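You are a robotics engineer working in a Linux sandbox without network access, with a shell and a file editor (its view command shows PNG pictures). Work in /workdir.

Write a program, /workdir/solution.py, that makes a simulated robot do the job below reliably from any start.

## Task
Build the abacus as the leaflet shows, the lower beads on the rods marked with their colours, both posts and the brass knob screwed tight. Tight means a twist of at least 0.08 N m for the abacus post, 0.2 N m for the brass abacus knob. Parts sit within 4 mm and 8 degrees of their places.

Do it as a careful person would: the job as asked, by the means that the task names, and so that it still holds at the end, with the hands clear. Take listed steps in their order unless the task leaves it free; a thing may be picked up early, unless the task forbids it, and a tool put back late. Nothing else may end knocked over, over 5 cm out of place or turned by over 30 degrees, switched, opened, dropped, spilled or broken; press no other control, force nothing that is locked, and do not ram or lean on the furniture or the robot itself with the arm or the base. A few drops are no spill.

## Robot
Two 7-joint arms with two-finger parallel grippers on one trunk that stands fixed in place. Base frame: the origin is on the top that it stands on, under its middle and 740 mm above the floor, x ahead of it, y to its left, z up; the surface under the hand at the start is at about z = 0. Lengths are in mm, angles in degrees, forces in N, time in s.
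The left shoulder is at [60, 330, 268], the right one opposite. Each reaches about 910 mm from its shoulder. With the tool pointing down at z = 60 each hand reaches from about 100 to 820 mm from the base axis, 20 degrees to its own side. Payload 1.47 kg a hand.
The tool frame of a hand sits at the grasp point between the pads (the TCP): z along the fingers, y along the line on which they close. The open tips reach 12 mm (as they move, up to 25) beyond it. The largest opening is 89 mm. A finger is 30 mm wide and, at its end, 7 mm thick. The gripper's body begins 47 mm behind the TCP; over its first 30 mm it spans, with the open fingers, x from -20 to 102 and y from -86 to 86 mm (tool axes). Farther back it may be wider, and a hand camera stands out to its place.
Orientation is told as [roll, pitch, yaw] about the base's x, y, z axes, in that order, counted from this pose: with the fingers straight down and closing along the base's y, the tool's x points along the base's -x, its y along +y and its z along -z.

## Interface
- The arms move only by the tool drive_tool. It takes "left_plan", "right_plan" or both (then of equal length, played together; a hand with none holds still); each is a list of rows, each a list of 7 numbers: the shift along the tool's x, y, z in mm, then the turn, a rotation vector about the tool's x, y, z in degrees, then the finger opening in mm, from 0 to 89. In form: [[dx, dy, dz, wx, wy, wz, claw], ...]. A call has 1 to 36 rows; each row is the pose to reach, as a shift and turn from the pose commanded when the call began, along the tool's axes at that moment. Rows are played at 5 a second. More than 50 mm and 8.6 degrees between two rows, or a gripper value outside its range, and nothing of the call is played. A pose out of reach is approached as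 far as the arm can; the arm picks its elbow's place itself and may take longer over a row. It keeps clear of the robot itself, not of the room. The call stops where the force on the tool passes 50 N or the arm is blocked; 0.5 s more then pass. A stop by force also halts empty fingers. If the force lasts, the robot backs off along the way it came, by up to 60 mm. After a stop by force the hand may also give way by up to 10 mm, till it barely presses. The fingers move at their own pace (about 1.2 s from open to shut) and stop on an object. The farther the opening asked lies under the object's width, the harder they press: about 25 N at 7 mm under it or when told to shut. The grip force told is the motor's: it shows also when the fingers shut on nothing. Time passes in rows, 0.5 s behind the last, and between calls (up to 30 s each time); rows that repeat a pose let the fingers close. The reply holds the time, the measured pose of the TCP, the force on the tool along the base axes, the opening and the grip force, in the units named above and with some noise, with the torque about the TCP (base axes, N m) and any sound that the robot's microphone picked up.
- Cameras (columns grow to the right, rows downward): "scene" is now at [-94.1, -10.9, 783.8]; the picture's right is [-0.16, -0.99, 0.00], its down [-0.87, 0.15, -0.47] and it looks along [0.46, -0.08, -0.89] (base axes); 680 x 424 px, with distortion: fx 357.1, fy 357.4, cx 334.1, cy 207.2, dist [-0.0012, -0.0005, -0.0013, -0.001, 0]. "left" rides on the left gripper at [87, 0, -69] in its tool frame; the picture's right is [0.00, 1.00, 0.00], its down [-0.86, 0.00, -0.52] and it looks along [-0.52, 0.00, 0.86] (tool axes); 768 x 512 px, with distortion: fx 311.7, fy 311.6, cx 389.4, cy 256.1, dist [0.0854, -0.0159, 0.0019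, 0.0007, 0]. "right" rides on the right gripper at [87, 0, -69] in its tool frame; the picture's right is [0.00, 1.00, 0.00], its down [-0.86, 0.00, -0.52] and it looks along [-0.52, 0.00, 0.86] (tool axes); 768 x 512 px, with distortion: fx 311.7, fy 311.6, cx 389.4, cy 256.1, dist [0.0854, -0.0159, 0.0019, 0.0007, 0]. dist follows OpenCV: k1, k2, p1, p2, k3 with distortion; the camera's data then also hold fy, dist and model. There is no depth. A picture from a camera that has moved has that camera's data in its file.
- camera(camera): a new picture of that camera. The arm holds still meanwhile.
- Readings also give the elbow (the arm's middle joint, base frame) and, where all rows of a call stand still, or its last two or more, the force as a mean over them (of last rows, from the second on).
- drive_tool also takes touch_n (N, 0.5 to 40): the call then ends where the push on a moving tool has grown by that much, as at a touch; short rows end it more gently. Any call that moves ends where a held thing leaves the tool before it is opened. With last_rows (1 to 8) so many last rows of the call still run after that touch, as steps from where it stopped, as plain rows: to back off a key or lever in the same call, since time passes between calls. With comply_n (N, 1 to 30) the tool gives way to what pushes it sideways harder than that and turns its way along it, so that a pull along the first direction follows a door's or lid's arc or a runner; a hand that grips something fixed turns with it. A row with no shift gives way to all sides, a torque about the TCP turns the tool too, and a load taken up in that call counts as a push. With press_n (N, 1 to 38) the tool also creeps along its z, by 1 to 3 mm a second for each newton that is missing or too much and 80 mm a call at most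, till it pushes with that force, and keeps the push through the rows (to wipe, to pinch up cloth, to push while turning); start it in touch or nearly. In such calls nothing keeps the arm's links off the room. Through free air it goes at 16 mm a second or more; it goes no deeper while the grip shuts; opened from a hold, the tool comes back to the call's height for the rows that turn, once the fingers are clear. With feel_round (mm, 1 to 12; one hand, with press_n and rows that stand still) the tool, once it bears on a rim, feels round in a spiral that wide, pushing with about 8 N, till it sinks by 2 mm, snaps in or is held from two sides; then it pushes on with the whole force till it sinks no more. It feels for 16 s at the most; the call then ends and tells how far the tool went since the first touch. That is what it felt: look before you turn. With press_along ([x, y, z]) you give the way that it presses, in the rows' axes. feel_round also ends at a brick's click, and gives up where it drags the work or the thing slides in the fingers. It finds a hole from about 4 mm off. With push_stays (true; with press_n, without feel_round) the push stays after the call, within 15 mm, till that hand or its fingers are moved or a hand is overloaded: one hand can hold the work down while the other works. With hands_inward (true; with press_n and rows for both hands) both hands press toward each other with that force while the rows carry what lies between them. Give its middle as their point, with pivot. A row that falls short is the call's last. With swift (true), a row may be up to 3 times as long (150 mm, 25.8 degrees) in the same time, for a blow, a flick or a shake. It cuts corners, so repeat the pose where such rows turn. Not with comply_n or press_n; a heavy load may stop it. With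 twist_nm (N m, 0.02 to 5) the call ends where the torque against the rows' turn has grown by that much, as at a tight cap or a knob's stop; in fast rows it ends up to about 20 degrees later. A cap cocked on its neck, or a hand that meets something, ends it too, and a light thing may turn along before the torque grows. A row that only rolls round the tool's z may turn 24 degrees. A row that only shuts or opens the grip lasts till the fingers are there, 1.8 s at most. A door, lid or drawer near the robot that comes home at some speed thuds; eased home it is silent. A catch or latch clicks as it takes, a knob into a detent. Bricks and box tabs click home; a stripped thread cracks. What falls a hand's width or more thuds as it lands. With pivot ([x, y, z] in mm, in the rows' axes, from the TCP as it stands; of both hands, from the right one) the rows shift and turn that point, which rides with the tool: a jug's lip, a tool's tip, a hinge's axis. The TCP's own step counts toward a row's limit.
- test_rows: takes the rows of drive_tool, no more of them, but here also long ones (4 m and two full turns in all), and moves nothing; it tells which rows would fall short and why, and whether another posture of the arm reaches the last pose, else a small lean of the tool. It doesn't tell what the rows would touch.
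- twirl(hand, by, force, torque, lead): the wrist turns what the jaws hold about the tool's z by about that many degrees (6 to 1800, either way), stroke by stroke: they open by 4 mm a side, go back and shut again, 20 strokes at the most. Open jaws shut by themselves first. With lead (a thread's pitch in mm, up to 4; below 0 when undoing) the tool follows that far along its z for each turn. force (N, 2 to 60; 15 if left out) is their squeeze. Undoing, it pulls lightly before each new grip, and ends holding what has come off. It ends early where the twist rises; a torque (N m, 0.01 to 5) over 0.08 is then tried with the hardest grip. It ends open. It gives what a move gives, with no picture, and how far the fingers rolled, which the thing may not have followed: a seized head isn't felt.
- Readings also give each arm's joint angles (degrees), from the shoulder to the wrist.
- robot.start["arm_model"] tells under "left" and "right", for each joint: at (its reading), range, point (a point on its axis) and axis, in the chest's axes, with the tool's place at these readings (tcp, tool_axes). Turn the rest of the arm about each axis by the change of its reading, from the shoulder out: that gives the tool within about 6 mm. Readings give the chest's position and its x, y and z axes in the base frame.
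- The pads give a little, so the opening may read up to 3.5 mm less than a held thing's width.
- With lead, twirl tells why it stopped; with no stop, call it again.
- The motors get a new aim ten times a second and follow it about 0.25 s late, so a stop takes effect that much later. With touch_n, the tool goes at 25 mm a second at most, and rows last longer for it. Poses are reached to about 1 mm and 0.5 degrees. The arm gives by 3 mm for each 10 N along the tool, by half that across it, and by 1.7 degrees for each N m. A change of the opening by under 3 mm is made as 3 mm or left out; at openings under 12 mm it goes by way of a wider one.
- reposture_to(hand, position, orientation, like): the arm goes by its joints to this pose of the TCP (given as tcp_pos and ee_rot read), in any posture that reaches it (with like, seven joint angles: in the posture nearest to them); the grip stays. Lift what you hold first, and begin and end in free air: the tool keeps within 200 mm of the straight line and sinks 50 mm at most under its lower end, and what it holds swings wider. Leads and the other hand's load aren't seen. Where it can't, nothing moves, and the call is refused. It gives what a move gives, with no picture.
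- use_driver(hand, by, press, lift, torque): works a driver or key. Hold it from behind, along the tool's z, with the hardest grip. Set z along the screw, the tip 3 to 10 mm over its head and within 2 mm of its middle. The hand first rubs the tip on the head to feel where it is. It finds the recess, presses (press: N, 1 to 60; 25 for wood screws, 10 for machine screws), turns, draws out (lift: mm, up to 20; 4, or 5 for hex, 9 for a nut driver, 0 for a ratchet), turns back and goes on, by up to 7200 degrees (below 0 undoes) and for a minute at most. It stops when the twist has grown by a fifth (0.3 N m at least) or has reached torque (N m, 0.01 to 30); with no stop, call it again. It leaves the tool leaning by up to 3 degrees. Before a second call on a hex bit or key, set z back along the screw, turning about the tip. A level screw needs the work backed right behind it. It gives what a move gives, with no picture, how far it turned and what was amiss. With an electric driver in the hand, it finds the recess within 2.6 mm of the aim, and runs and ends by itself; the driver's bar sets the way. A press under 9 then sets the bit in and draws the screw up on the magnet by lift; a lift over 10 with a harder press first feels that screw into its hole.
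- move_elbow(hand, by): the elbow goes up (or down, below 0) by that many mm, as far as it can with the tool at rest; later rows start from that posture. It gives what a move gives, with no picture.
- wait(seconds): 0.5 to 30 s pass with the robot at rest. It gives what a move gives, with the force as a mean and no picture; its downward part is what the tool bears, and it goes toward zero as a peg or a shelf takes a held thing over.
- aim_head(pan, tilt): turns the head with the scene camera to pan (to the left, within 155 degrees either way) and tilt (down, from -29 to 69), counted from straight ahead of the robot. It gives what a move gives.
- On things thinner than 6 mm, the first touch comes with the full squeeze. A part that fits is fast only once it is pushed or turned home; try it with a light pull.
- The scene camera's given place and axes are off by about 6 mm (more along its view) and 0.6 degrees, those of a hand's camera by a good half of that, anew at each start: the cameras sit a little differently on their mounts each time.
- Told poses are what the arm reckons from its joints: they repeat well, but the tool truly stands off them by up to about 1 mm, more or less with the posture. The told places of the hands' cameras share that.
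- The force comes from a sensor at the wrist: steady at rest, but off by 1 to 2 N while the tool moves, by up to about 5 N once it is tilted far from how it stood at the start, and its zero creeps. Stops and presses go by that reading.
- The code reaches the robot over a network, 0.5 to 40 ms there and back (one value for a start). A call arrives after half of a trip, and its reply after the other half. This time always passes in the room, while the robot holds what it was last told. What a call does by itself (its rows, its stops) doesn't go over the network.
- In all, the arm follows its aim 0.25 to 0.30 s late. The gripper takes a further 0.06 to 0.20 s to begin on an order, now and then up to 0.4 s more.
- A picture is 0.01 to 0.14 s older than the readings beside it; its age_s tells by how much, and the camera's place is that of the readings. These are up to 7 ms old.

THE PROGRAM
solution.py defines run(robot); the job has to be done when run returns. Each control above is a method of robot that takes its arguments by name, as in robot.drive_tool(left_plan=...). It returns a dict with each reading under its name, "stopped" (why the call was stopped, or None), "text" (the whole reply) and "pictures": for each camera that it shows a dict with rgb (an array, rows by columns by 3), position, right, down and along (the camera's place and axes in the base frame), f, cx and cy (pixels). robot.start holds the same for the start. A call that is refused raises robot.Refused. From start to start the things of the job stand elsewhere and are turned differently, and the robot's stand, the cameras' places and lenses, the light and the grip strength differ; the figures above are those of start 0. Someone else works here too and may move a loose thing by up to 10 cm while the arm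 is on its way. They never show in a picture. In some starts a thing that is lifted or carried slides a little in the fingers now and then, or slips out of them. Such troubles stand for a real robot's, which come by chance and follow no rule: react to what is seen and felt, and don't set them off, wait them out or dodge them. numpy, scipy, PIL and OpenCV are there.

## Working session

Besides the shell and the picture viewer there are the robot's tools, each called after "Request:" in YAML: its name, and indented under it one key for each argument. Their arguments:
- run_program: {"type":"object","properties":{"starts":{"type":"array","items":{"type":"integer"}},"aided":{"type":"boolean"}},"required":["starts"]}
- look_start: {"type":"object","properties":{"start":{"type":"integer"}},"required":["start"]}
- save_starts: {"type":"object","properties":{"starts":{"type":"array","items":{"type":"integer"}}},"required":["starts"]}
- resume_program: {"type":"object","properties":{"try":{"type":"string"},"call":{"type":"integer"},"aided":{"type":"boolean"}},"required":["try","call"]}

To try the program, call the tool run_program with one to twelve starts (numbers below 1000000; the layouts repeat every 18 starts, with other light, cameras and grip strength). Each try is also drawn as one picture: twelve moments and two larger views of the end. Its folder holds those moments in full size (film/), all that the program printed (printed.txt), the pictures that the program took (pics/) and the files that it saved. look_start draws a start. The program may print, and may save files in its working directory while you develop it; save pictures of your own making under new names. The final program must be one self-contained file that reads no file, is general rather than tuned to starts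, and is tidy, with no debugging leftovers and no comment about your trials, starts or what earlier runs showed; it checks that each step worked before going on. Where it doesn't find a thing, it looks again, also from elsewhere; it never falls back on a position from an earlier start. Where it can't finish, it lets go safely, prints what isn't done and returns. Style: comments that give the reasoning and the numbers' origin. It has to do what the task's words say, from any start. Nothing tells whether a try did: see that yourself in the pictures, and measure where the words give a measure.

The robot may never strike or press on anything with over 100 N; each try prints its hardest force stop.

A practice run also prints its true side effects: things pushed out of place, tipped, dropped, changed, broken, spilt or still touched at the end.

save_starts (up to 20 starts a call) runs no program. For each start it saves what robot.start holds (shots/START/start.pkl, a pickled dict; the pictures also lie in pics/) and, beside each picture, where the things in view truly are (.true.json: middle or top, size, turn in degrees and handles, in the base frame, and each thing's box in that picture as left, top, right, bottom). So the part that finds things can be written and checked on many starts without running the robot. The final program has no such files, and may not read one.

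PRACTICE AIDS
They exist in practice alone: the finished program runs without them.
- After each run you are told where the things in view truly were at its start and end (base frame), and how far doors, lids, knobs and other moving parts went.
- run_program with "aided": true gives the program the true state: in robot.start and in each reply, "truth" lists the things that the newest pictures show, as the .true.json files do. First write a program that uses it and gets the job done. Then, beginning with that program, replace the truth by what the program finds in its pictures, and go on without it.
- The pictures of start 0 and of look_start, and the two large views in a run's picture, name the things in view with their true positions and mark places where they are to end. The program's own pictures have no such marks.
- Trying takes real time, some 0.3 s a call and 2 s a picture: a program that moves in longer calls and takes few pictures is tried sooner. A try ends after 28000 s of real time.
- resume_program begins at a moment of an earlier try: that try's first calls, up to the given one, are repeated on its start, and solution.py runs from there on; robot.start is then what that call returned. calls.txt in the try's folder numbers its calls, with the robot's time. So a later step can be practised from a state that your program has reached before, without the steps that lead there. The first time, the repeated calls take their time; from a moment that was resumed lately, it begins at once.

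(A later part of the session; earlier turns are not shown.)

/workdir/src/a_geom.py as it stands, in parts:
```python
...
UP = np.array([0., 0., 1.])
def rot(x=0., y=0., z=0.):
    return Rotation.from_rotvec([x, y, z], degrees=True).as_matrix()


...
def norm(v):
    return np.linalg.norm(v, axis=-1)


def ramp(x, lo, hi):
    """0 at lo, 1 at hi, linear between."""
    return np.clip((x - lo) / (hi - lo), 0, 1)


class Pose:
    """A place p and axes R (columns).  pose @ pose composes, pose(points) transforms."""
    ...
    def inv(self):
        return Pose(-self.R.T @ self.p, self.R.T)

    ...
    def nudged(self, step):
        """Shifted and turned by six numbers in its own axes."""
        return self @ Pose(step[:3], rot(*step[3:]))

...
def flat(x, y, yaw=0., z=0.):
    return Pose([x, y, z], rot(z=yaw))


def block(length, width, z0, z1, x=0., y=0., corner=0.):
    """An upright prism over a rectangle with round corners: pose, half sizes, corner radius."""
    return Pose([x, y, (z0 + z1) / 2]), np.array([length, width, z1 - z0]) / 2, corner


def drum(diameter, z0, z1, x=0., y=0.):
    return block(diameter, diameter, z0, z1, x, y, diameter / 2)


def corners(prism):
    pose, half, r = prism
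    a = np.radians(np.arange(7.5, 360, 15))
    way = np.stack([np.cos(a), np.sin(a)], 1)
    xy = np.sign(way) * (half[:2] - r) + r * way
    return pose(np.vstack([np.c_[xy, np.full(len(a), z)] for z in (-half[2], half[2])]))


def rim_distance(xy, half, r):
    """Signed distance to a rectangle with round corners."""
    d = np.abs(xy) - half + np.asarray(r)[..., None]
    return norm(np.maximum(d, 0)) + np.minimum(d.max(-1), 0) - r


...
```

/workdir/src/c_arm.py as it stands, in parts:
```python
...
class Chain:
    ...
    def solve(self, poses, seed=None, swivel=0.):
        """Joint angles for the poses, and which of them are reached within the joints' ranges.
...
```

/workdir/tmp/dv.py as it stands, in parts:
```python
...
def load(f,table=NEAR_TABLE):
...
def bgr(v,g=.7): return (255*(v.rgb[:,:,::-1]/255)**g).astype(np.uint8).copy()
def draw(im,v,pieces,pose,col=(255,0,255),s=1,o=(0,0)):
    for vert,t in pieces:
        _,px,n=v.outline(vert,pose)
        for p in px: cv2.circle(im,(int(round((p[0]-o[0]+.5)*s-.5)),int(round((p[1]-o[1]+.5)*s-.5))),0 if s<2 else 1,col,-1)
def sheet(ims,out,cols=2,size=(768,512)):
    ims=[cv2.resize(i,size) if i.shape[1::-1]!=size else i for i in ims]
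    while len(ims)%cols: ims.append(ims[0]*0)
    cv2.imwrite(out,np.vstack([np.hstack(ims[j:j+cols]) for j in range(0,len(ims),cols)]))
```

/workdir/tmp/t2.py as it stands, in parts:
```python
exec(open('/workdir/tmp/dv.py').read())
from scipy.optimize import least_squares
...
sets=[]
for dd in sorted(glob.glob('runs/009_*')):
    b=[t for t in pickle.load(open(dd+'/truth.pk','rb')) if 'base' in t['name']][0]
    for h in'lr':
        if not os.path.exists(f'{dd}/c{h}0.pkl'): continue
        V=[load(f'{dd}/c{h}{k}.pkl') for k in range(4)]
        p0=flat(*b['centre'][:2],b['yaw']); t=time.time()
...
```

View /workdir/tmp/a.png

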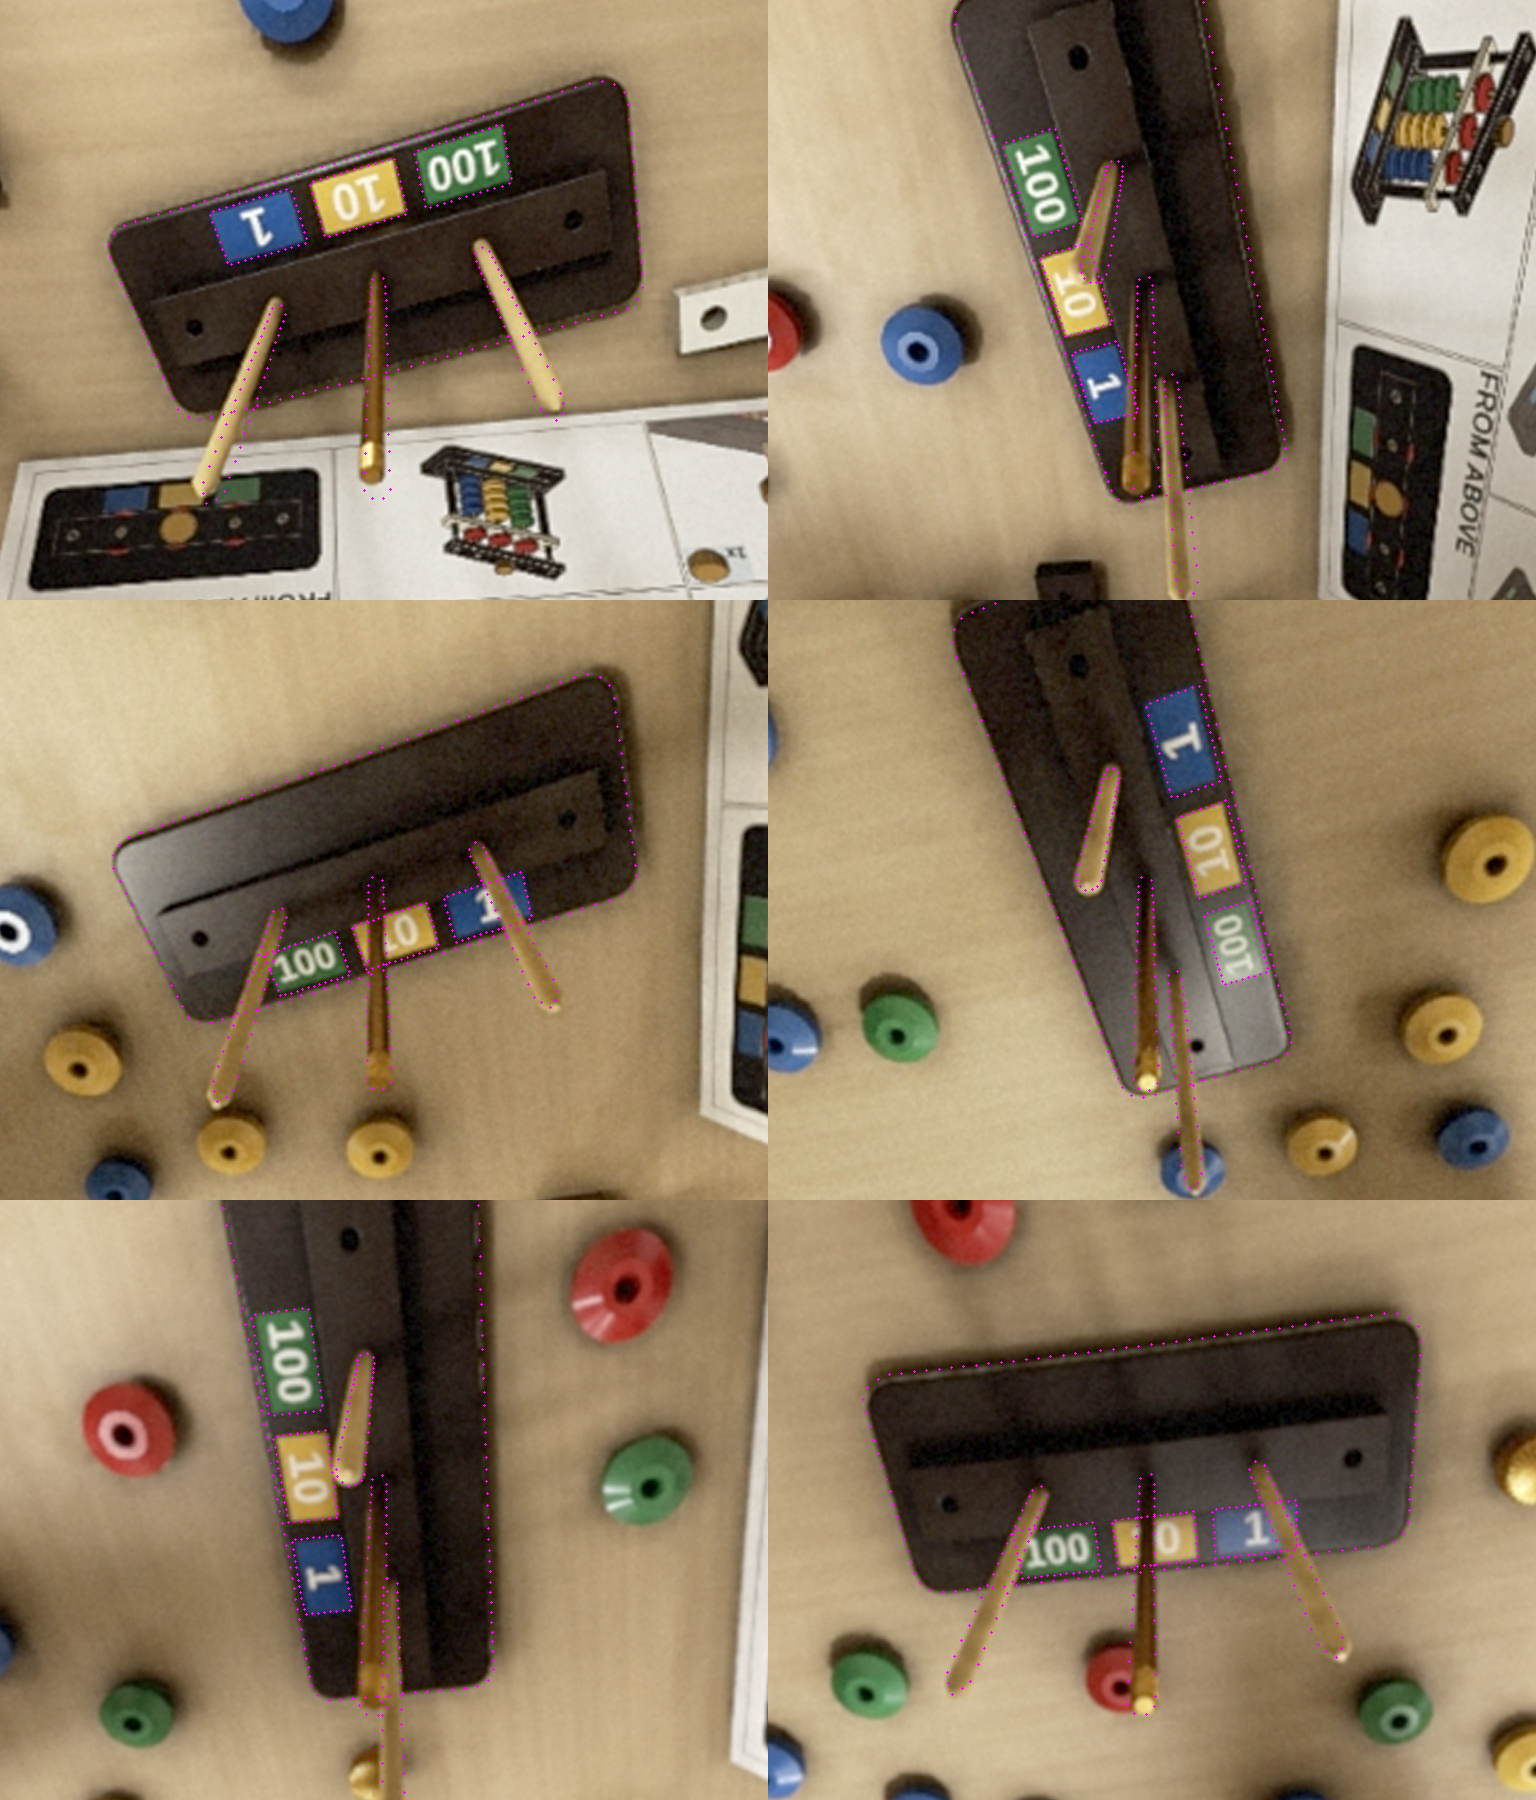

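```bash
cd /workdir && python3 - <<'E'
s=open('/workdir/src/b_vision.py').read()
s=s.replace("""        tones['bright'] = 1 - tones['dark']
""","""        tones['bright'] = 1 - tones['dark']
        tones['black'] = np.maximum(tones['dark'], ramp(v, .14, .26) * plain)   # gloss turns it grey
""")
s=s.replace("""        material, colour = self.sample(self.tones[tone], at), self.sample(self.soft, at)
        # The tone says which edge is meant; the plain colour's slope places it without bias.
        score = ramp(material[:, :-8] - material[:, 8:], .15, .6) * norm(colour[:, 5:-3] - colour[:, 3:-5])
        score *= 1 - .4 * (steps[4:-4] / reach) ** 2
""","""        # The colour's slope places an edge without bias; the tone, if given, says which edge is meant.
        colour = self.sample(self.soft, at)
        score = norm(colour[:, 5:-3] - colour[:, 3:-5]) * (1 - .4 * (steps[4:-4] / reach) ** 2)
        if tone:
            material = self.sample(self.tones[tone], at)
            score *= ramp(material[:, :-8] - material[:, 8:], .15, .6)
""")
open('/workdir/src/b_vision.py','w').write(s)
E
cat > tmp/t3.py <<'E'
exec(open('/workdir/tmp/dv.py').read())
N=dict(L=220,W=90,H=14,cr=10,lw=36,lh=22,ly=-31,lz=14,lp=44,rp=44,rd=6,tip=192,cone=8,td=2,bd=6,bt=206,hp=81,hd=7)
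def pieces(d):
    P=[(corners(block(d['L'],d['W'],0,d['H'],corner=d['cr'])),'black')]
    P+=[(corners(block(d['lw'],d['lh'],d['lz'],d['lz']+.01,x=k*d['lp'],y=d['ly'],corner=.2)),'bright') for k in(-1,0,1)]
    P+=[(np.vstack([corners(drum(d['rd'],32,d['tip']-d['cone'],x=k*d['rp'])),corners(drum(d['td'],40,d['tip'],x=k*d['rp']))]),None) for k in(-1,1)]
    P+=[(corners(drum(d['bd'],32,d['bt'])),None)]
    P+=[(corners(drum(d['hd'],31.99,32,x=k*d['hp'])),None) for k in(-1,1)]
    return P
sets=[]
for dd in sorted(glob.glob('runs/009_*')):
    b=[t for t in pickle.load(open(dd+'/truth.pk','rb')) if 'base' in t['name']][0]
    for h in'lr':
        if not os.path.exists(f'{dd}/c{h}0.pkl'): continue
        V=[load(f'{dd}/c{h}{k}.pkl') for k in range(4)]
        sets.append(dict(V=V,p0=flat(*b['centre'][:2],b['yaw']),name=dd[-7:]+h,told=[v.pose for v in V]))
def hulld(view,cam,pose,vert,uv):
    # signed distance of pixel marks to the outline
    q=(cam.inv()@pose)(vert); pl=q[:,:2]/q[:,2:]*view.focal
    h=cv2.convexHull(pl.astype(np.float32),returnPoints=False)[:,0]; a=pl[h]; s=np.roll(a,-1,0)-a; k=norm(s)>1e-4; a=a[k]; s=s[k]
    n=s[:,::-1]*[1,-1]/norm(s)[:,None]
    return ((uv[:,None]-a)*n).sum(-1).max(1)
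keys=[k for k in N if k not in('rp',)]
for outer in range(4):
    A=np.zeros((len(keys),)*2); g=np.zeros(len(keys)); P=pieces(N); Pd=[pieces({**N,k:N[k]+.05}) for k in keys]; res=[[] for _ in P]
    for S in sets:
        for v,t in zip(S['V'],S['told']): v.pose=t
        p,sup,m=fit(P[:4],S['p0'],S['V'],[5,5,0,0,0,3],8,[4,4,8,.5,.5,.4])
        for v in S['V']: v.pose=v.pose.nudged(m)
        p,sup,m2=fit(P,p,S['V'],[5,5,0,0,0,3],4,[4,4,8,.5,.5,.1])
        for v in S['V']: v.pose=v.pose.nudged(m2)
        S['p']=p
        if outer==3: print(S['name'],p.p-S['p0'].p,round(p.yaw-S['p0'].yaw,2),round(sup,2),m+m2,m2)
        Js=[];rs=[];ws=[]
        for v in S['V']:
            for i,(vert,t) in enumerate(P):
                pt,px,n=v.outline(vert,p); o,w,seen=v.edges(px,n,t,2.5); k=w>0
                if not k.any(): continue
                e=(px+o[:,None]*n)[k]; r=v.rays(e)@v.pose.R; uv=r[:,:2]/r[:,2:]*v.focal
                d0=hulld(v,v.pose,p,vert,uv); res[i]+=list(d0)
                J=[(hulld(v,v.pose,p,Q[i][0],uv)-d0)/.05 for Q in Pd]
                J+=[(hulld(v,v.pose,p.nudged(.02*np.eye(6)[j]),vert,uv)-d0)/.02 for j in(0,1,5)]
                J+=[(hulld(v,v.pose.nudged(.02*np.eye(6)[j]),p,vert,uv)-d0)/.02 for j in range(6)]
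                Js.append(np.array(J).T); rs.append(d0); ws.append(w[k]/(1+(d0/.8)**2)**2)
        J=np.vstack(Js); r=np.concatenate(rs); w=np.concatenate(ws); H=J.T*w@J; b=J.T*w@r; n=len(keys)
        H[n:,n:]+=np.diag([0,0,0,.05,.05,.02,4,4,6]); K=H[:n,n:]@np.linalg.inv(H[n:,n:]); A+=H[:n,:n]-K@H[n:,:n]; g+=b[:n]-K@b[n:]
    st=-np.linalg.solve(A+np.eye(len(keys))*2,g)
    for k,s in zip(keys,st): N[k]=round(N[k]+float(np.clip(s*1.3,-2,2)),2)
    print(N); print([(round(np.median(r),2),round(1.48*np.median(np.abs(r-np.median(r))),2)) for r in res])
ims=[]
for S in (sets[3],sets[8]):
  for v in S['V'][:2]:
    p=S['p']; c=v.project(p([0,0,80])); o=(int(c[0]-125),int(c[1]-100)); im=cv2.warpAffine(bgr(v),np.array([[3,0,-o[0]*3+1],[0,3,-o[1]*3+1.]]),(768,700),flags=cv2.INTER_CUBIC)
    draw(im,v,pieces(N),p,s=3,o=o); ims.append(im)
sheet(ims,'tmp/a.png',2,(768,700))
E
python3 tmp/t3.py 2>&1 | sed 's/np.float64//g'
```

```text
{'L': 219.47, 'W': 89.39, 'H': 13.91, 'cr': 11.61, 'lw': 34.73, 'lh': 21.75, 'ly': -30.07, 'lz': 15.48, 'lp': 44.08, 'rp': 44, 'rd': 6.12, 'tip': 191.29, 'cone': 7.73, 'td': 1.95, 'bd': 5.97, 'bt': 205.15, 'hp': 80.94, 'hd': 7.08}
[((-0.08), (0.43)), ((-0.5), (1.11)), ((-0.28), (1.14)), ((-0.52), (1.12)), ((0.09), (0.52)), ((0.09), (0.5)), ((-0.06), (0.59)), ((0.03), (0.48)), ((0.05), (0.46))]
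{'L': 219.22, 'W': 89.17, 'H': 13.92, 'cr': 12.02, 'lw': 34.47, 'lh': 20.56, 'ly': -29.13, 'lz': 16.12, 'lp': 44.0, 'rp': 44, 'rd': 6.18, 'tip': 191.22, 'cone': 7.33, 'td': 1.85, 'bd': 5.95, 'bt': 204.64, 'hp': 80.88, 'hd': 7.13}
[((-0.02), (0.36)), ((-0.25), (0.71)), ((-0.0), (0.49)), ((-0.2), (0.64)), ((0.06), (0.43)), ((0.05), (0.44)), ((-0.07), (0.59)), ((0.01), (0.41)), ((0.04), (0.37))]
{'L': 219.05, 'W': 89.09, 'H': 14.01, 'cr': 12.13, 'lw': 34.45, 'lh': 20.39, 'ly': -28.94, 'lz': 16.21, 'lp': 43.97, 'rp': 44, 'rd': 6.2, 'tip': 191.4, 'cone': 6.76, 'td': 1.64, 'bd': 5.95, 'bt': 204.35, 'hp': 80.84, 'hd': 7.16}
[((0.0), (0.33)), ((-0.11), (0.29)), ((0.06), (0.22)), ((-0.1), (0.27)), ((0.05), (0.39)), ((0.02), (0.4)), ((-0.06), (0.59)), ((0.01), (0.34)), ((0.02), (0.33))]
start12l [-1.18  1.35  0.  ] -0.2 0.82 [ 2.53 -2.61  3.7  -0.06  0.13 -0.01] [ 0.27  0.21  0.07  0.03 -0.04 -0.  ]
start12r [0.5  1.26 0.  ] 0.04 0.81 [-1.25 -2.81  2.83  0.09 -0.04 -0.05] [-0.68 -0.05 -0.26 -0.02  0.11  0.  ]
start13l [-1.09 -1.28  0.  ] 0.45 0.84 [-3.13  1.62 -2.45  0.18 -0.26 -0.15] [-1.61  1.31  0.42  0.21  0.26  0.01]
start13r [-0.71  0.27  0.  ] 0.6 0.84 [ 1.71  3.45  0.56 -0.06 -0.   -0.07] [-1.04  0.88  0.27  0.14  0.17  0.01]
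start17l [-1.21 -0.86  0.  ] -0.3 0.83 [ 0.52  3.83 -2.79 -0.14  0.38  0.04] [-1.21  1.32  0.22  0.2   0.19  0.01]
start17r [-1.26 -0.63  0.  ] -0.68 0.82 [-2.72  3.94  3.4  -0.14  0.07  0.07] [ 0.2   1.34  0.37  0.22 -0.02 -0.  ]
_start2l [-1.2  -0.57  0.  ] -0.12 0.85 [-1.95  1.78  1.76 -0.37  0.3   0.07] [-0.8  -0.33 -0.01 -0.05  0.13  0.  ]
_start2r [-0.24 -0.05  0.  ] -0.52 0.83 [-0.21 -0.62 -5.63 -0.31  0.11  0.03] [-0.03 -0.03  0.1  -0.    0.01 -0.  ]
_start3l [-0.41  1.08  0.  ] 0.4 0.89 [-1.52  0.7  -6.61 -0.16  0.19  0.07] [-0.56 -0.17 -0.1  -0.03  0.09  0.  ]
_start3r [0.6 1.1 0. ] -0.3 0.88 [-1.17  1.74 -9.54 -0.41 -0.03  0.06] [ 0.75 -0.66 -0.29 -0.11 -0.12 -0.  ]
_start5l [ 1.35 -1.03  0.  ] -0.08 0.81 [-1.25 -0.1   4.24 -0.51 -0.11 -0.12] [-1.19  0.59  0.12  0.09  0.2   0.01]
_start5r [ 0.83 -1.25  0.  ] 0.49 0.78 [-4.43 -1.44  2.96 -0.44  0.14 -0.  ] [-2.14 -0.8  -0.25 -0.13  0.35  0.01]
_start8l [-1.44 -0.79  0.  ] 0.47 0.86 [ 2.02 -4.13 10.86 -0.09  0.22 -0.06] [-1.26 -0.04  0.05 -0.01  0.21  0.01]
_start8r [ 0.48 -0.09  0.  ] 0.23 0.86 [-0.02  1.64  4.45  0.01  0.22 -0.01] [-1.46  1.33  0.43  0.22  0.24  0.01]
_start9l [-0.01 -0.16  0.  ] -0.42 0.86 [ 2.64 -2.04 -4.32  0.26 -0.16 -0.02] [ 1.35  0.33  0.18  0.05 -0.21 -0.01]
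{'L': 218.96, 'W': 89.07, 'H': 14.07, 'cr': 12.17, 'lw': 34.44, 'lh': 20.37, 'ly': -28.89, 'lz': 16.28, 'lp': 43.95, 'rp': 44, 'rd': 6.21, 'tip': 191.75, 'cone': 6.43, 'td': 1.41, 'bd': 5.95, 'bt': 204.18, 'hp': 80.83, 'hd': 7.17}
[((-0.01), (0.33)), ((-0.06), (0.29)), ((0.11), (0.2)), ((-0.06), (0.24)), ((0.04), (0.37)), ((0.01), (0.39)), ((-0.06), (0.58)), ((0.0), (0.31)), ((0.01), (0.31))]
```

View /workdir/tmp/a.png

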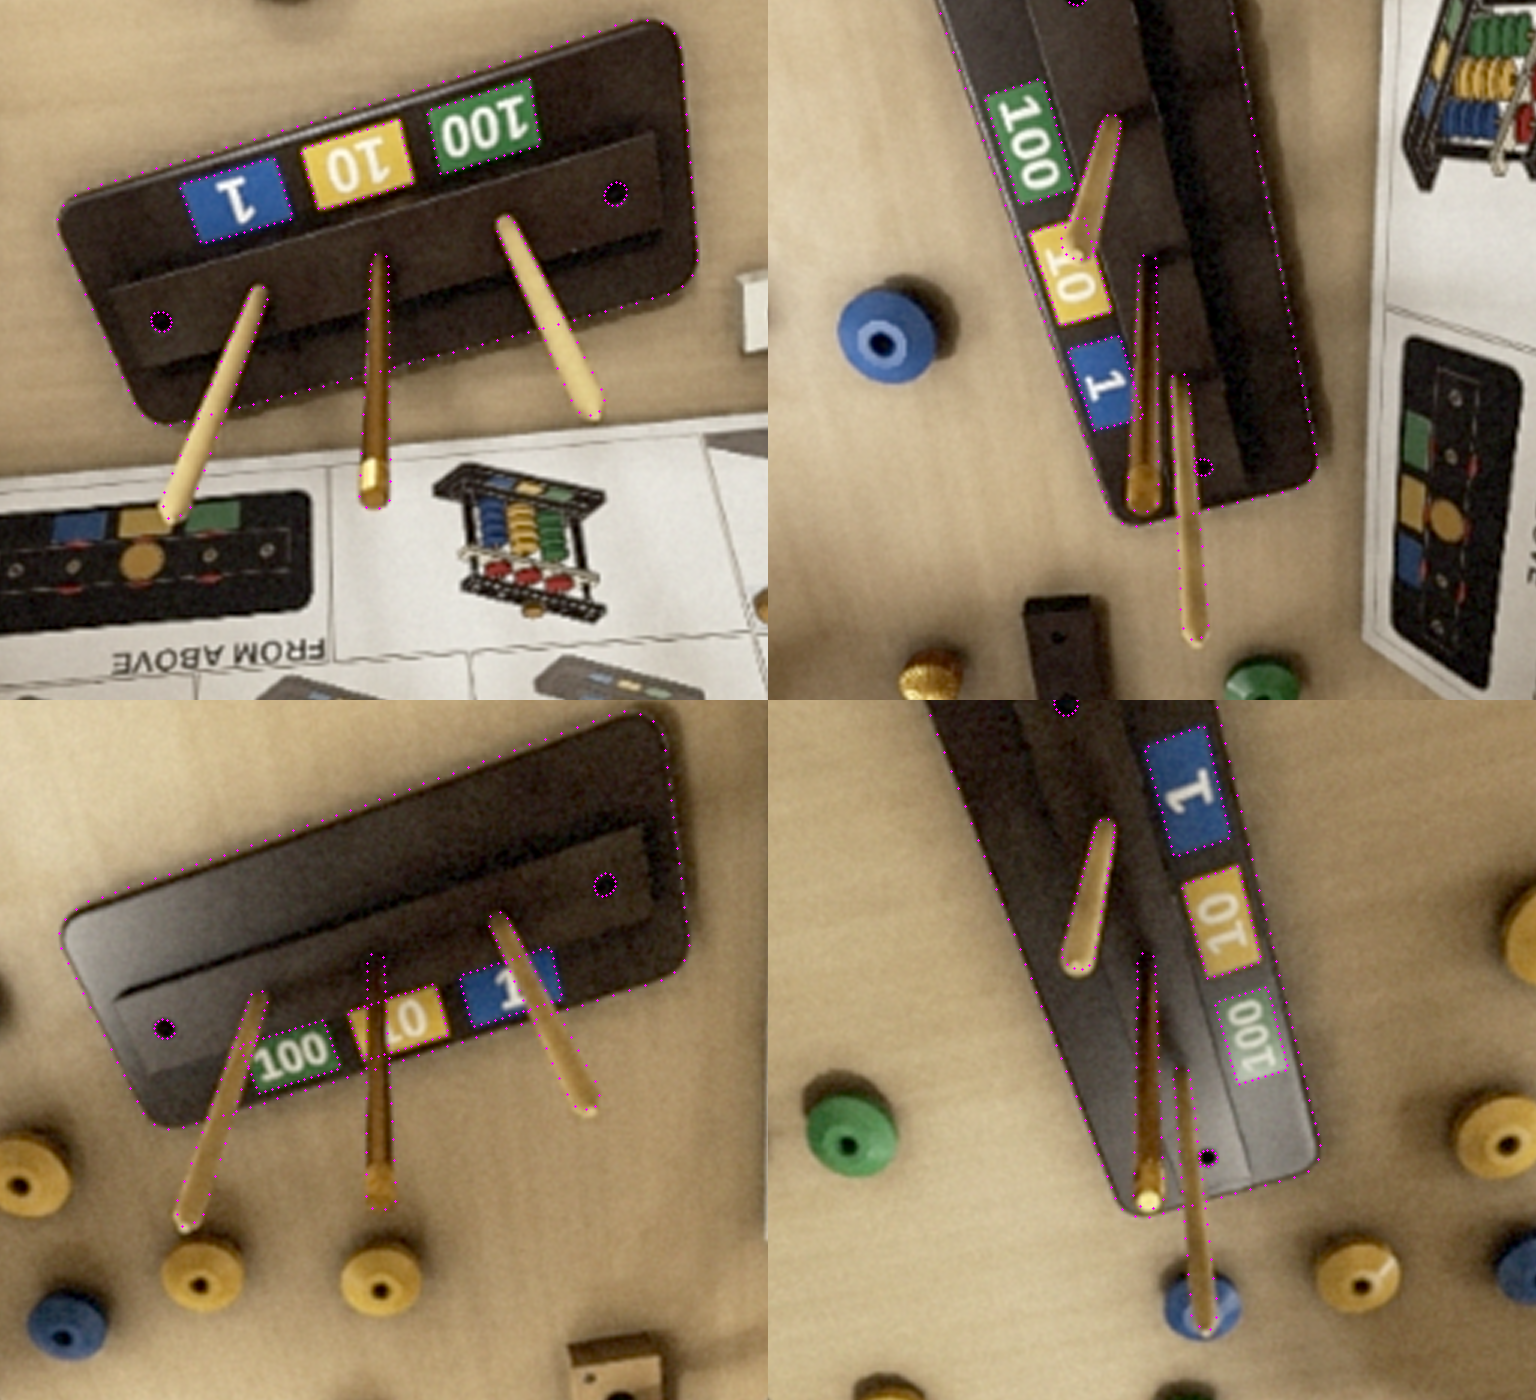

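```bash
cd /workdir && cat > tmp/t4.py <<'E'
exec(open('/workdir/tmp/dv.py').read())
PL=[(corners(block(219,89,0,14.3,corner=12)),'black')]+[(corners(block(34.4,20.4,16.2,16.2,x=k*44,y=-29)),'bright') for k in(-1,0,1)]
FI=[(np.vstack([corners(drum(6.1,32,185.5,x=k*44)),corners(drum(1.5,40,192,x=k*44))]),None) for k in(-1,1)]+[(np.vstack([corners(drum(6,32,204)),corners(drum(4,32,206))]),None)]+[(corners(drum(7.1,32,32,x=k*81)),None) for k in(-1,1)]
acc=[];raw=[];out={}
for dd in sorted(glob.glob('runs/009_*')):
    b=[t for t in pickle.load(open(dd+'/truth.pk','rb')) if 'base' in t['name']][0]
    for h in'lr':
        if not os.path.exists(f'{dd}/c{h}0.pkl'): continue
        V=[load(f'{dd}/c{h}{k}.pkl') for k in range(4)]; tools=[v.pose@MOUNT.inv() for v in V]
        p=flat(*b['centre'][:2],b['yaw']); M=Pose()
        for P,re in((PL,10),(PL+FI,5),(PL+FI,3)):
            p,sup,m=fit(P,p,V,[5,5,0,0,0,3],re,[4,4,8,.5,.5,.3]); M=M.nudged(m)
            for v in V: v.pose=v.pose.nudged(m)
        out[dd,h]=(M.p,M.R,p.p,p.R)
        y,z=np.meshgrid(np.arange(-70,70,.1),np.arange(25,-25,-.1)); G=np.stack([15+0*y,y,z],-1)
        g=np.mean([v.sample(v.tones['dark'],v.project(t(G))) for v,t in zip(V,tools)],0)
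        acc.append(g)
        row=g[int((25-6)*10)]; col=lambda yy:g[:,int((yy+70)*10)]
        ys=np.arange(-70,70,.1); cr=ys[np.flatnonzero(np.diff((row>.6).astype(int)))]
        print(dd[-7:],h,round(sup,2),cr,[round(25-np.argmax(col(k)>.6)*.1,1) for k in(-48,48)],M.p)
pickle.dump(out,open('tmp/mounts.pk','wb'))
cv2.imwrite('tmp/a.png',(255*(1-np.mean(acc,0))).astype(np.uint8))
E
python3 tmp/t4.py 2>&1 | sed 's/np.float64//g'
```

```text
start12 l 0.82 [-52.2 -41.3  42.1  52.7] [(11.8), (11.4)] [ 2.45 -2.32  3.58]
start12 r 0.81 [-52.2 -41.1  41.4  52.5] [(11.8), (11.8)] [-1.2  -2.83  2.61]
start13 l 0.84 [-52.1 -42.4  41.7  51.8] [(11.2), (10.8)] [-2.96  1.72 -2.63]
start13 r 0.84 [-52.  -41.6  42.   52.1] [(10.9), (11.0)] [1.92 3.41 0.44]
start17 l 0.83 [-52.3 -42.   41.8  52.2] [(11.2), (11.4)] [ 0.57  3.88 -2.99]
start17 r 0.81 [-52.5 -42.   41.8  52.2] [(11.4), (10.6)] [-2.76  3.92  3.25]
_start2 l 0.85 [-51.8 -41.8  41.7  52.9] [(11.0), (11.9)] [-1.92  1.49  1.51]
_start2 r 0.83 [-52.  -41.8  42.3  52.5] [(11.5), (11.5)] [-0.23 -0.79 -5.85]
_start3 l 0.88 [-51.7 -42.3  41.9  52. ] [(10.8), (11.3)] [-1.46  0.39 -6.9 ]
_start3 r 0.88 [-52.8 -42.8  42.7  52.6] [(11.0), (10.4)] [-1.23  1.63 -9.69]
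_start5 l 0.81 [-52.2 -42.   -9.6  -8.4  41.6  52. ] [(11.4), (10.9)] [-1.15  0.17  4.06]
_start5 r 0.79 [-52.2 -42.   41.5  52.6] [(11.3), (11.5)] [-4.25 -1.49  2.68]
_start8 l 0.86 [-52.2 -41.2  27.8  28.1  41.4  52.2] [(11.4), (11.6)] [ 2.12 -4.3  10.69]
_start8 r 0.86 [-52.3 -41.6  41.7  52.4] [(11.6), (11.8)] [0.1  1.6  4.23]
_start9 l 0.86 [-52.  -41.2  42.   52.6] [(11.7), (11.5)] [ 2.61 -2.08 -4.53]
```

View /workdir/tmp/a.png

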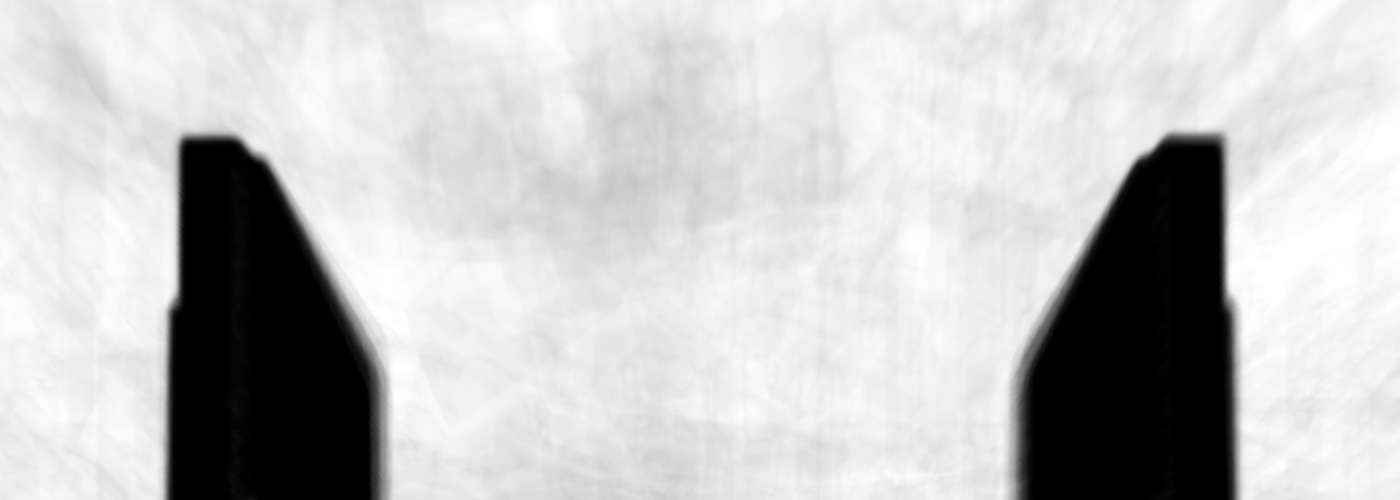

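```bash
cd /workdir
cat > src/b2_parts.py <<'E'

def scan(view, tone, stencil, centre, span, cell, yaws=(0,), least=.4):
    """Places on the table where a footprint is filled with a tone and its surroundings are not.

    stencil: length, width and corner radius of the footprint, and the heights at which it is looked for.
    Returns (score, pose) pairs, the best first.
    """
    length, width, corner, heights = stencil
    half = np.array([length, width]) / 2
    pad = int((norm(half - corner) + corner) / cell) + 7
    xs, ys = (c + cell * np.arange(-int(s / cell) - pad, int(s / cell) + pad + 1) for c, s in zip(centre, span))
    ground = np.stack(np.meshgrid(xs, ys, [0.], indexing='ij'), -1)[:, :, 0]
    filled, seen = np.zeros((2, len(xs), len(ys)), np.float32)
    for z in heights:
        pixels = view.project(ground + z * UP)
        seen += view.sample(view.free, pixels) / len(heights)
        filled += view.sample(view.free * view.tones[tone], pixels) / len(heights)
    if filled.max() < least:
        return []
    around = cell * np.stack(np.meshgrid(*[np.arange(-pad, pad + 1)] * 2, indexing='ij'), -1)
    scores = []
    for yaw in yaws:
        d = rim_distance(around @ rot(z=yaw)[:2, :2], half, corner)
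        means = []
        for mask in ((d < -cell) & (d > -12 * cell), (d > 2 * cell) & (d < 5 * cell)):
            kernel = (mask / mask.sum()).astype(np.float32)
            # What is out of sight counts for nothing, as long as enough is left.
            means.append(cv2.filter2D(filled, -1, kernel) / np.maximum(cv2.filter2D(seen, -1, kernel), .6))
        scores.append((means[0] - means[1])[pad:-pad, pad:-pad])
    best, turn = np.max(scores, 0), np.argmax(scores, 0)
    size = 2 * int(max(width, 30) / 2 / cell) + 1
    peaks = np.argwhere((best > least) & (best == cv2.dilate(best, np.ones((size, size), np.uint8))))
    found = [(float(best[i, j]), flat(xs[i + pad], ys[j + pad], yaws[turn[i, j]])) for i, j in peaks]
    return sorted(found, key=lambda pair: -pair[0])


# ------------------------------------------------------------------------------------- parts
# All sizes were measured in calibrated pictures.  A part's axes sit at the middle of its
# underside, x along its length.

def lathe(*profile, x=0.):
    """Vertices of a turned piece from (diameter, height) pairs."""
    return np.vstack([corners(drum(d, z, z, x))[:24] for d, z in profile])


# prisms: its bulk.  pieces: the outlines to fit.  tone, stencil: what scan looks for.
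# width: what the fingers close on.  hold: height of the TCP over its underside when gripped.
Shape = namedtuple('Shape', 'prisms pieces tone stencil width hold')

RODS, POST_HOLES = (-44, 0, 44), (-81, 81)
ROD_TIPS = (192, 206, 192)
STRIP_TOP, BEAM_SEAT, RAIL_SEAT, KNOB_SEAT = 32, 130, 180, 194
POST_SEAT = 21          # underside of a post's stud when it is screwed home
POST_IN_STAND = 9
BEAD_HEIGHT = 20
LOW_HOLD = 26.5         # the finger tips then clear the table by 2 mm
COLOURS = ('green', 'yellow', 'blue', 'red')


def bar(width, height, tone, holes):
    prism = block(190, width, 0, height)
    pieces = [(corners(prism), tone)] + [(lathe((d, height), x=x), None) for x, d in holes]
    return Shape([prism], pieces, tone, (190, width, 0, [height - 4]), width, LOW_HOLD)


SHAPES = {colour: Shape([drum(36, 0, 20)], [(lathe((18, 0), (36, 6), (36, 14), (18, 20)), colour)],
                        colour, (36, 36, 18, [10]), 36, LOW_HOLD) for colour in COLOURS}
SHAPES['knob'] = Shape([drum(28, 0, 16)], [(lathe((27, 0), (27, 13), (24, 15)), 'yellow')],
                       'yellow', (27, 27, 13.5, [8]), 27.5, LOW_HOLD)
SHAPES['beam'] = bar(26, 12, 'white', [(x, 7) for x in RODS] + [(x, 11) for x in POST_HOLES])
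SHAPES['rail'] = bar(30, 14, 'black', [(x, 7) for x in RODS + POST_HOLES])
SHAPES['post'] = Shape([drum(6, 0, 11), drum(16, 11, 109), drum(10, 109, 170)],
                       [(lathe((16, 11), (16, 109)), 'dark'), (lathe((10, 109), (10, 159)), 'dark')],
                       'dark', (16, 16, 8, range(25, 165, 18)), 10, 159)

LABELS = [block(34.4, 20.4, 16.2, 16.2, x, -29) for x in RODS]
PLATE_PIECES = [(corners(block(219, 89, 0, 14.3, corner=12)), 'black')] + [(corners(x), 'bright') for x in LABELS]
# Rods and holes are faint, so they only refine a fit; the rods reach up close to the camera.
ROD_PIECES = ([(lathe((6.1, STRIP_TOP), (6.1, 185.5), (1.5, 192), x=x), None) for x in RODS[::2]]
              + [(lathe((6, STRIP_TOP), (6, 204), (4, 206)), None)]
              + [(lathe((7.1, STRIP_TOP), x=x), None) for x in POST_HOLES])
BASE_PRISMS = ([block(220, 90, 0, 16, corner=12), block(190, 30, 16, STRIP_TOP)]
               + [drum(6, STRIP_TOP, tip, x) for x, tip in zip(RODS, ROD_TIPS)])

TABLE_HALF = np.array([430., 650.])
# The leaflet is an A3 sheet that leans back by 30 degrees from its lower edge.
LEAFLET = (Pose([74, 0, 129], rot(y=30)), np.array([.5, 210, 148.5]), 0.)
ON_TABLE = [8, 8, 0, 0, 0, 6]       # a part that lies flat may only shift and turn

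E
cat > tmp/t5.py <<'E'
exec(open('/workdir/tmp/dv.py').read()); exec(open('/workdir/src/b2_parts.py').read())
ims=[]
for dd in sorted(glob.glob('runs/009_*')):
    out=[]
    for n in('s20','s-20'):
        v=load(f'{dd}/{n}.pkl'); v.tones['lit']=v.tones['table']*ramp(v.light,-.9,-.2)
        t=time.time(); T=scan(v,'lit',(860,1300,0,[0]),(300,0),(200,330),10,range(-6,7,3),.1); t=time.time()-t
        TP=[(corners(block(860,1300,0,0)),'lit')]
        p,sup,_=fit(TP,T[0][1],[v],ON_TABLE,8)
        v.tones['paper']=cv2.morphologyEx(v.tones['white'],cv2.MORPH_CLOSE,np.ones((5,5)))
        Ls=scan(v,'white',(300,420,0,[0]),(700,0),(250,450),6,range(-12,13,4),.1)
        LP=[(corners(LEAFLET),'white')]
        l0=Ls[0][1]@flat(-150,0); l,s2,_=fit(LP,l0,[v],[30,30,0,0,0,6],14)
        print(dd[-7:],n,round(T[0][0],2),T[0][1].p[:2],p.p[:2],round(p.yaw,1),round(sup,2),round(t,2),'|',round(Ls[0][0],2),l0.p[:2],l.p[:2],round(l.yaw,1),round(s2,2),(l.p-p.p)[:2])
        im=bgr(v); draw(im,v,TP,p,s=2,o=(0,0)) if 0 else None
        for P,q in((TP,p),(LP,l)):
            for x in v.outline(P[0][0],q)[1]: cv2.circle(im,(int(x[0]),int(x[1])),1,(255,0,255),-1)
        if n=='s20': ims.append(im)
sheet(ims[:6],'tmp/a.png',2,(680,424))
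E
python3 tmp/t5.py 2>&1 | sed 's/np.float64//g'
```

```text
start12 s20 0.62 [330. -70.] [347.79 -85.3 ] 0.0 0.45 0.08 | 0.46 [580.  12.] [581.75 -25.35] 0.2 1.0 [233.96  59.95]
start12 s-20 0.67 [350. -70.] [365.26 -81.46] 0.2 0.5 0.08 | 0.45 [586.  18.] [586.84 -23.04] -0.3 1.0 [221.58  58.42]
start13 s20 0.58 [ 210. -150.] [ 229.24 -128.87] -0.3 0.8 0.08 | 0.53 [628. -12.] [619.05 -46.25] 0.7 0.2 [389.81  82.62]
start13 s-20 0.67 [ 210. -150.] [ 228.75 -138.95] -0.2 0.83 0.08 | 0.53 [628.  -6.] [614.21 -45.73] 0.6 0.24 [385.46  93.22]
start17 s20 0.58 [350.  90.] [370.15 106.02] 0.1 0.79 0.08 | 0.41 [604. 138.] [603.36 158.12] 2.8 0.67 [233.22  52.1 ]
start17 s-20 0.57 [350. 100.] [363.19 101.81] 0.1 0.6 0.09 | 0.42 [580. 150.] [593.88 162.13] 1.5 0.83 [230.69  60.32]
_start2 s20 0.61 [ 250. -120.] [ 268.82 -126.74] 0.1 0.69 0.09 | 0.49 [ 724. -192.] [ 753.4  -192.15] -0.9 0.13 [484.58 -65.4 ]
_start2 s-20 0.69 [ 250. -110.] [ 272.96 -127.17] 0.6 0.61 0.08 | 0.5 [ 730. -180.] [ 702.11 -181.38] 4.5 0.05 [429.16 -54.2 ]
_start3 s20 0.59 [ 300. -170.] [ 314.62 -179.5 ] 0.0 0.74 0.09 | 0.5 [ 784. -108.] [ 811.62 -110.07] 0.3 0.24 [497.    69.43]
_start3 s-20 0.66 [ 290. -160.] [ 318.32 -177.1 ] 0.1 0.78 0.08 | 0.5 [790. -84.] [779.78 -98.74] -0.4 0.28 [461.46  78.36]
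_start5 s20 0.66 [ 260. -100.] [ 269.17 -105.81] -0.6 0.55 0.08 | 0.51 [754.  30.] [770.4    2.91] -0.2 0.24 [501.23 108.72]
_start5 s-20 0.71 [ 250. -110.] [266.46 -90.63] -0.6 0.61 0.09 | 0.51 [ 742. -138.] [ 803.63 -112.36] 1.6 0.13 [537.18 -21.73]
_start8 s20 0.59 [ 350. -270.] [ 367.33 -245.56] -0.1 0.68 0.09 | 0.48 [ 604. -180.] [ 603.82 -192.31] -2.7 0.49 [236.49  53.26]
_start8 s-20 0.66 [ 340. -230.] [ 360.06 -244.65] -0.2 0.73 0.08 | 0.48 [ 586. -168.] [ 588.62 -187.12] -1.1 0.72 [228.56  57.53]
_start9 s20 0.58 [360. 220.] [372.51 235.03] -0.1 0.55 0.08 | 0.46 [586. 264.] [594.58 275.19] 0.1 0.94 [222.07  40.16]
_start9 s-20 0.57 [360. 220.] [377.33 228.93] -0.1 0.64 0.08 | 0.46 [598.37 280.46] [603.57 270.89] 0.8 0.74 [226.24  41.97]
```

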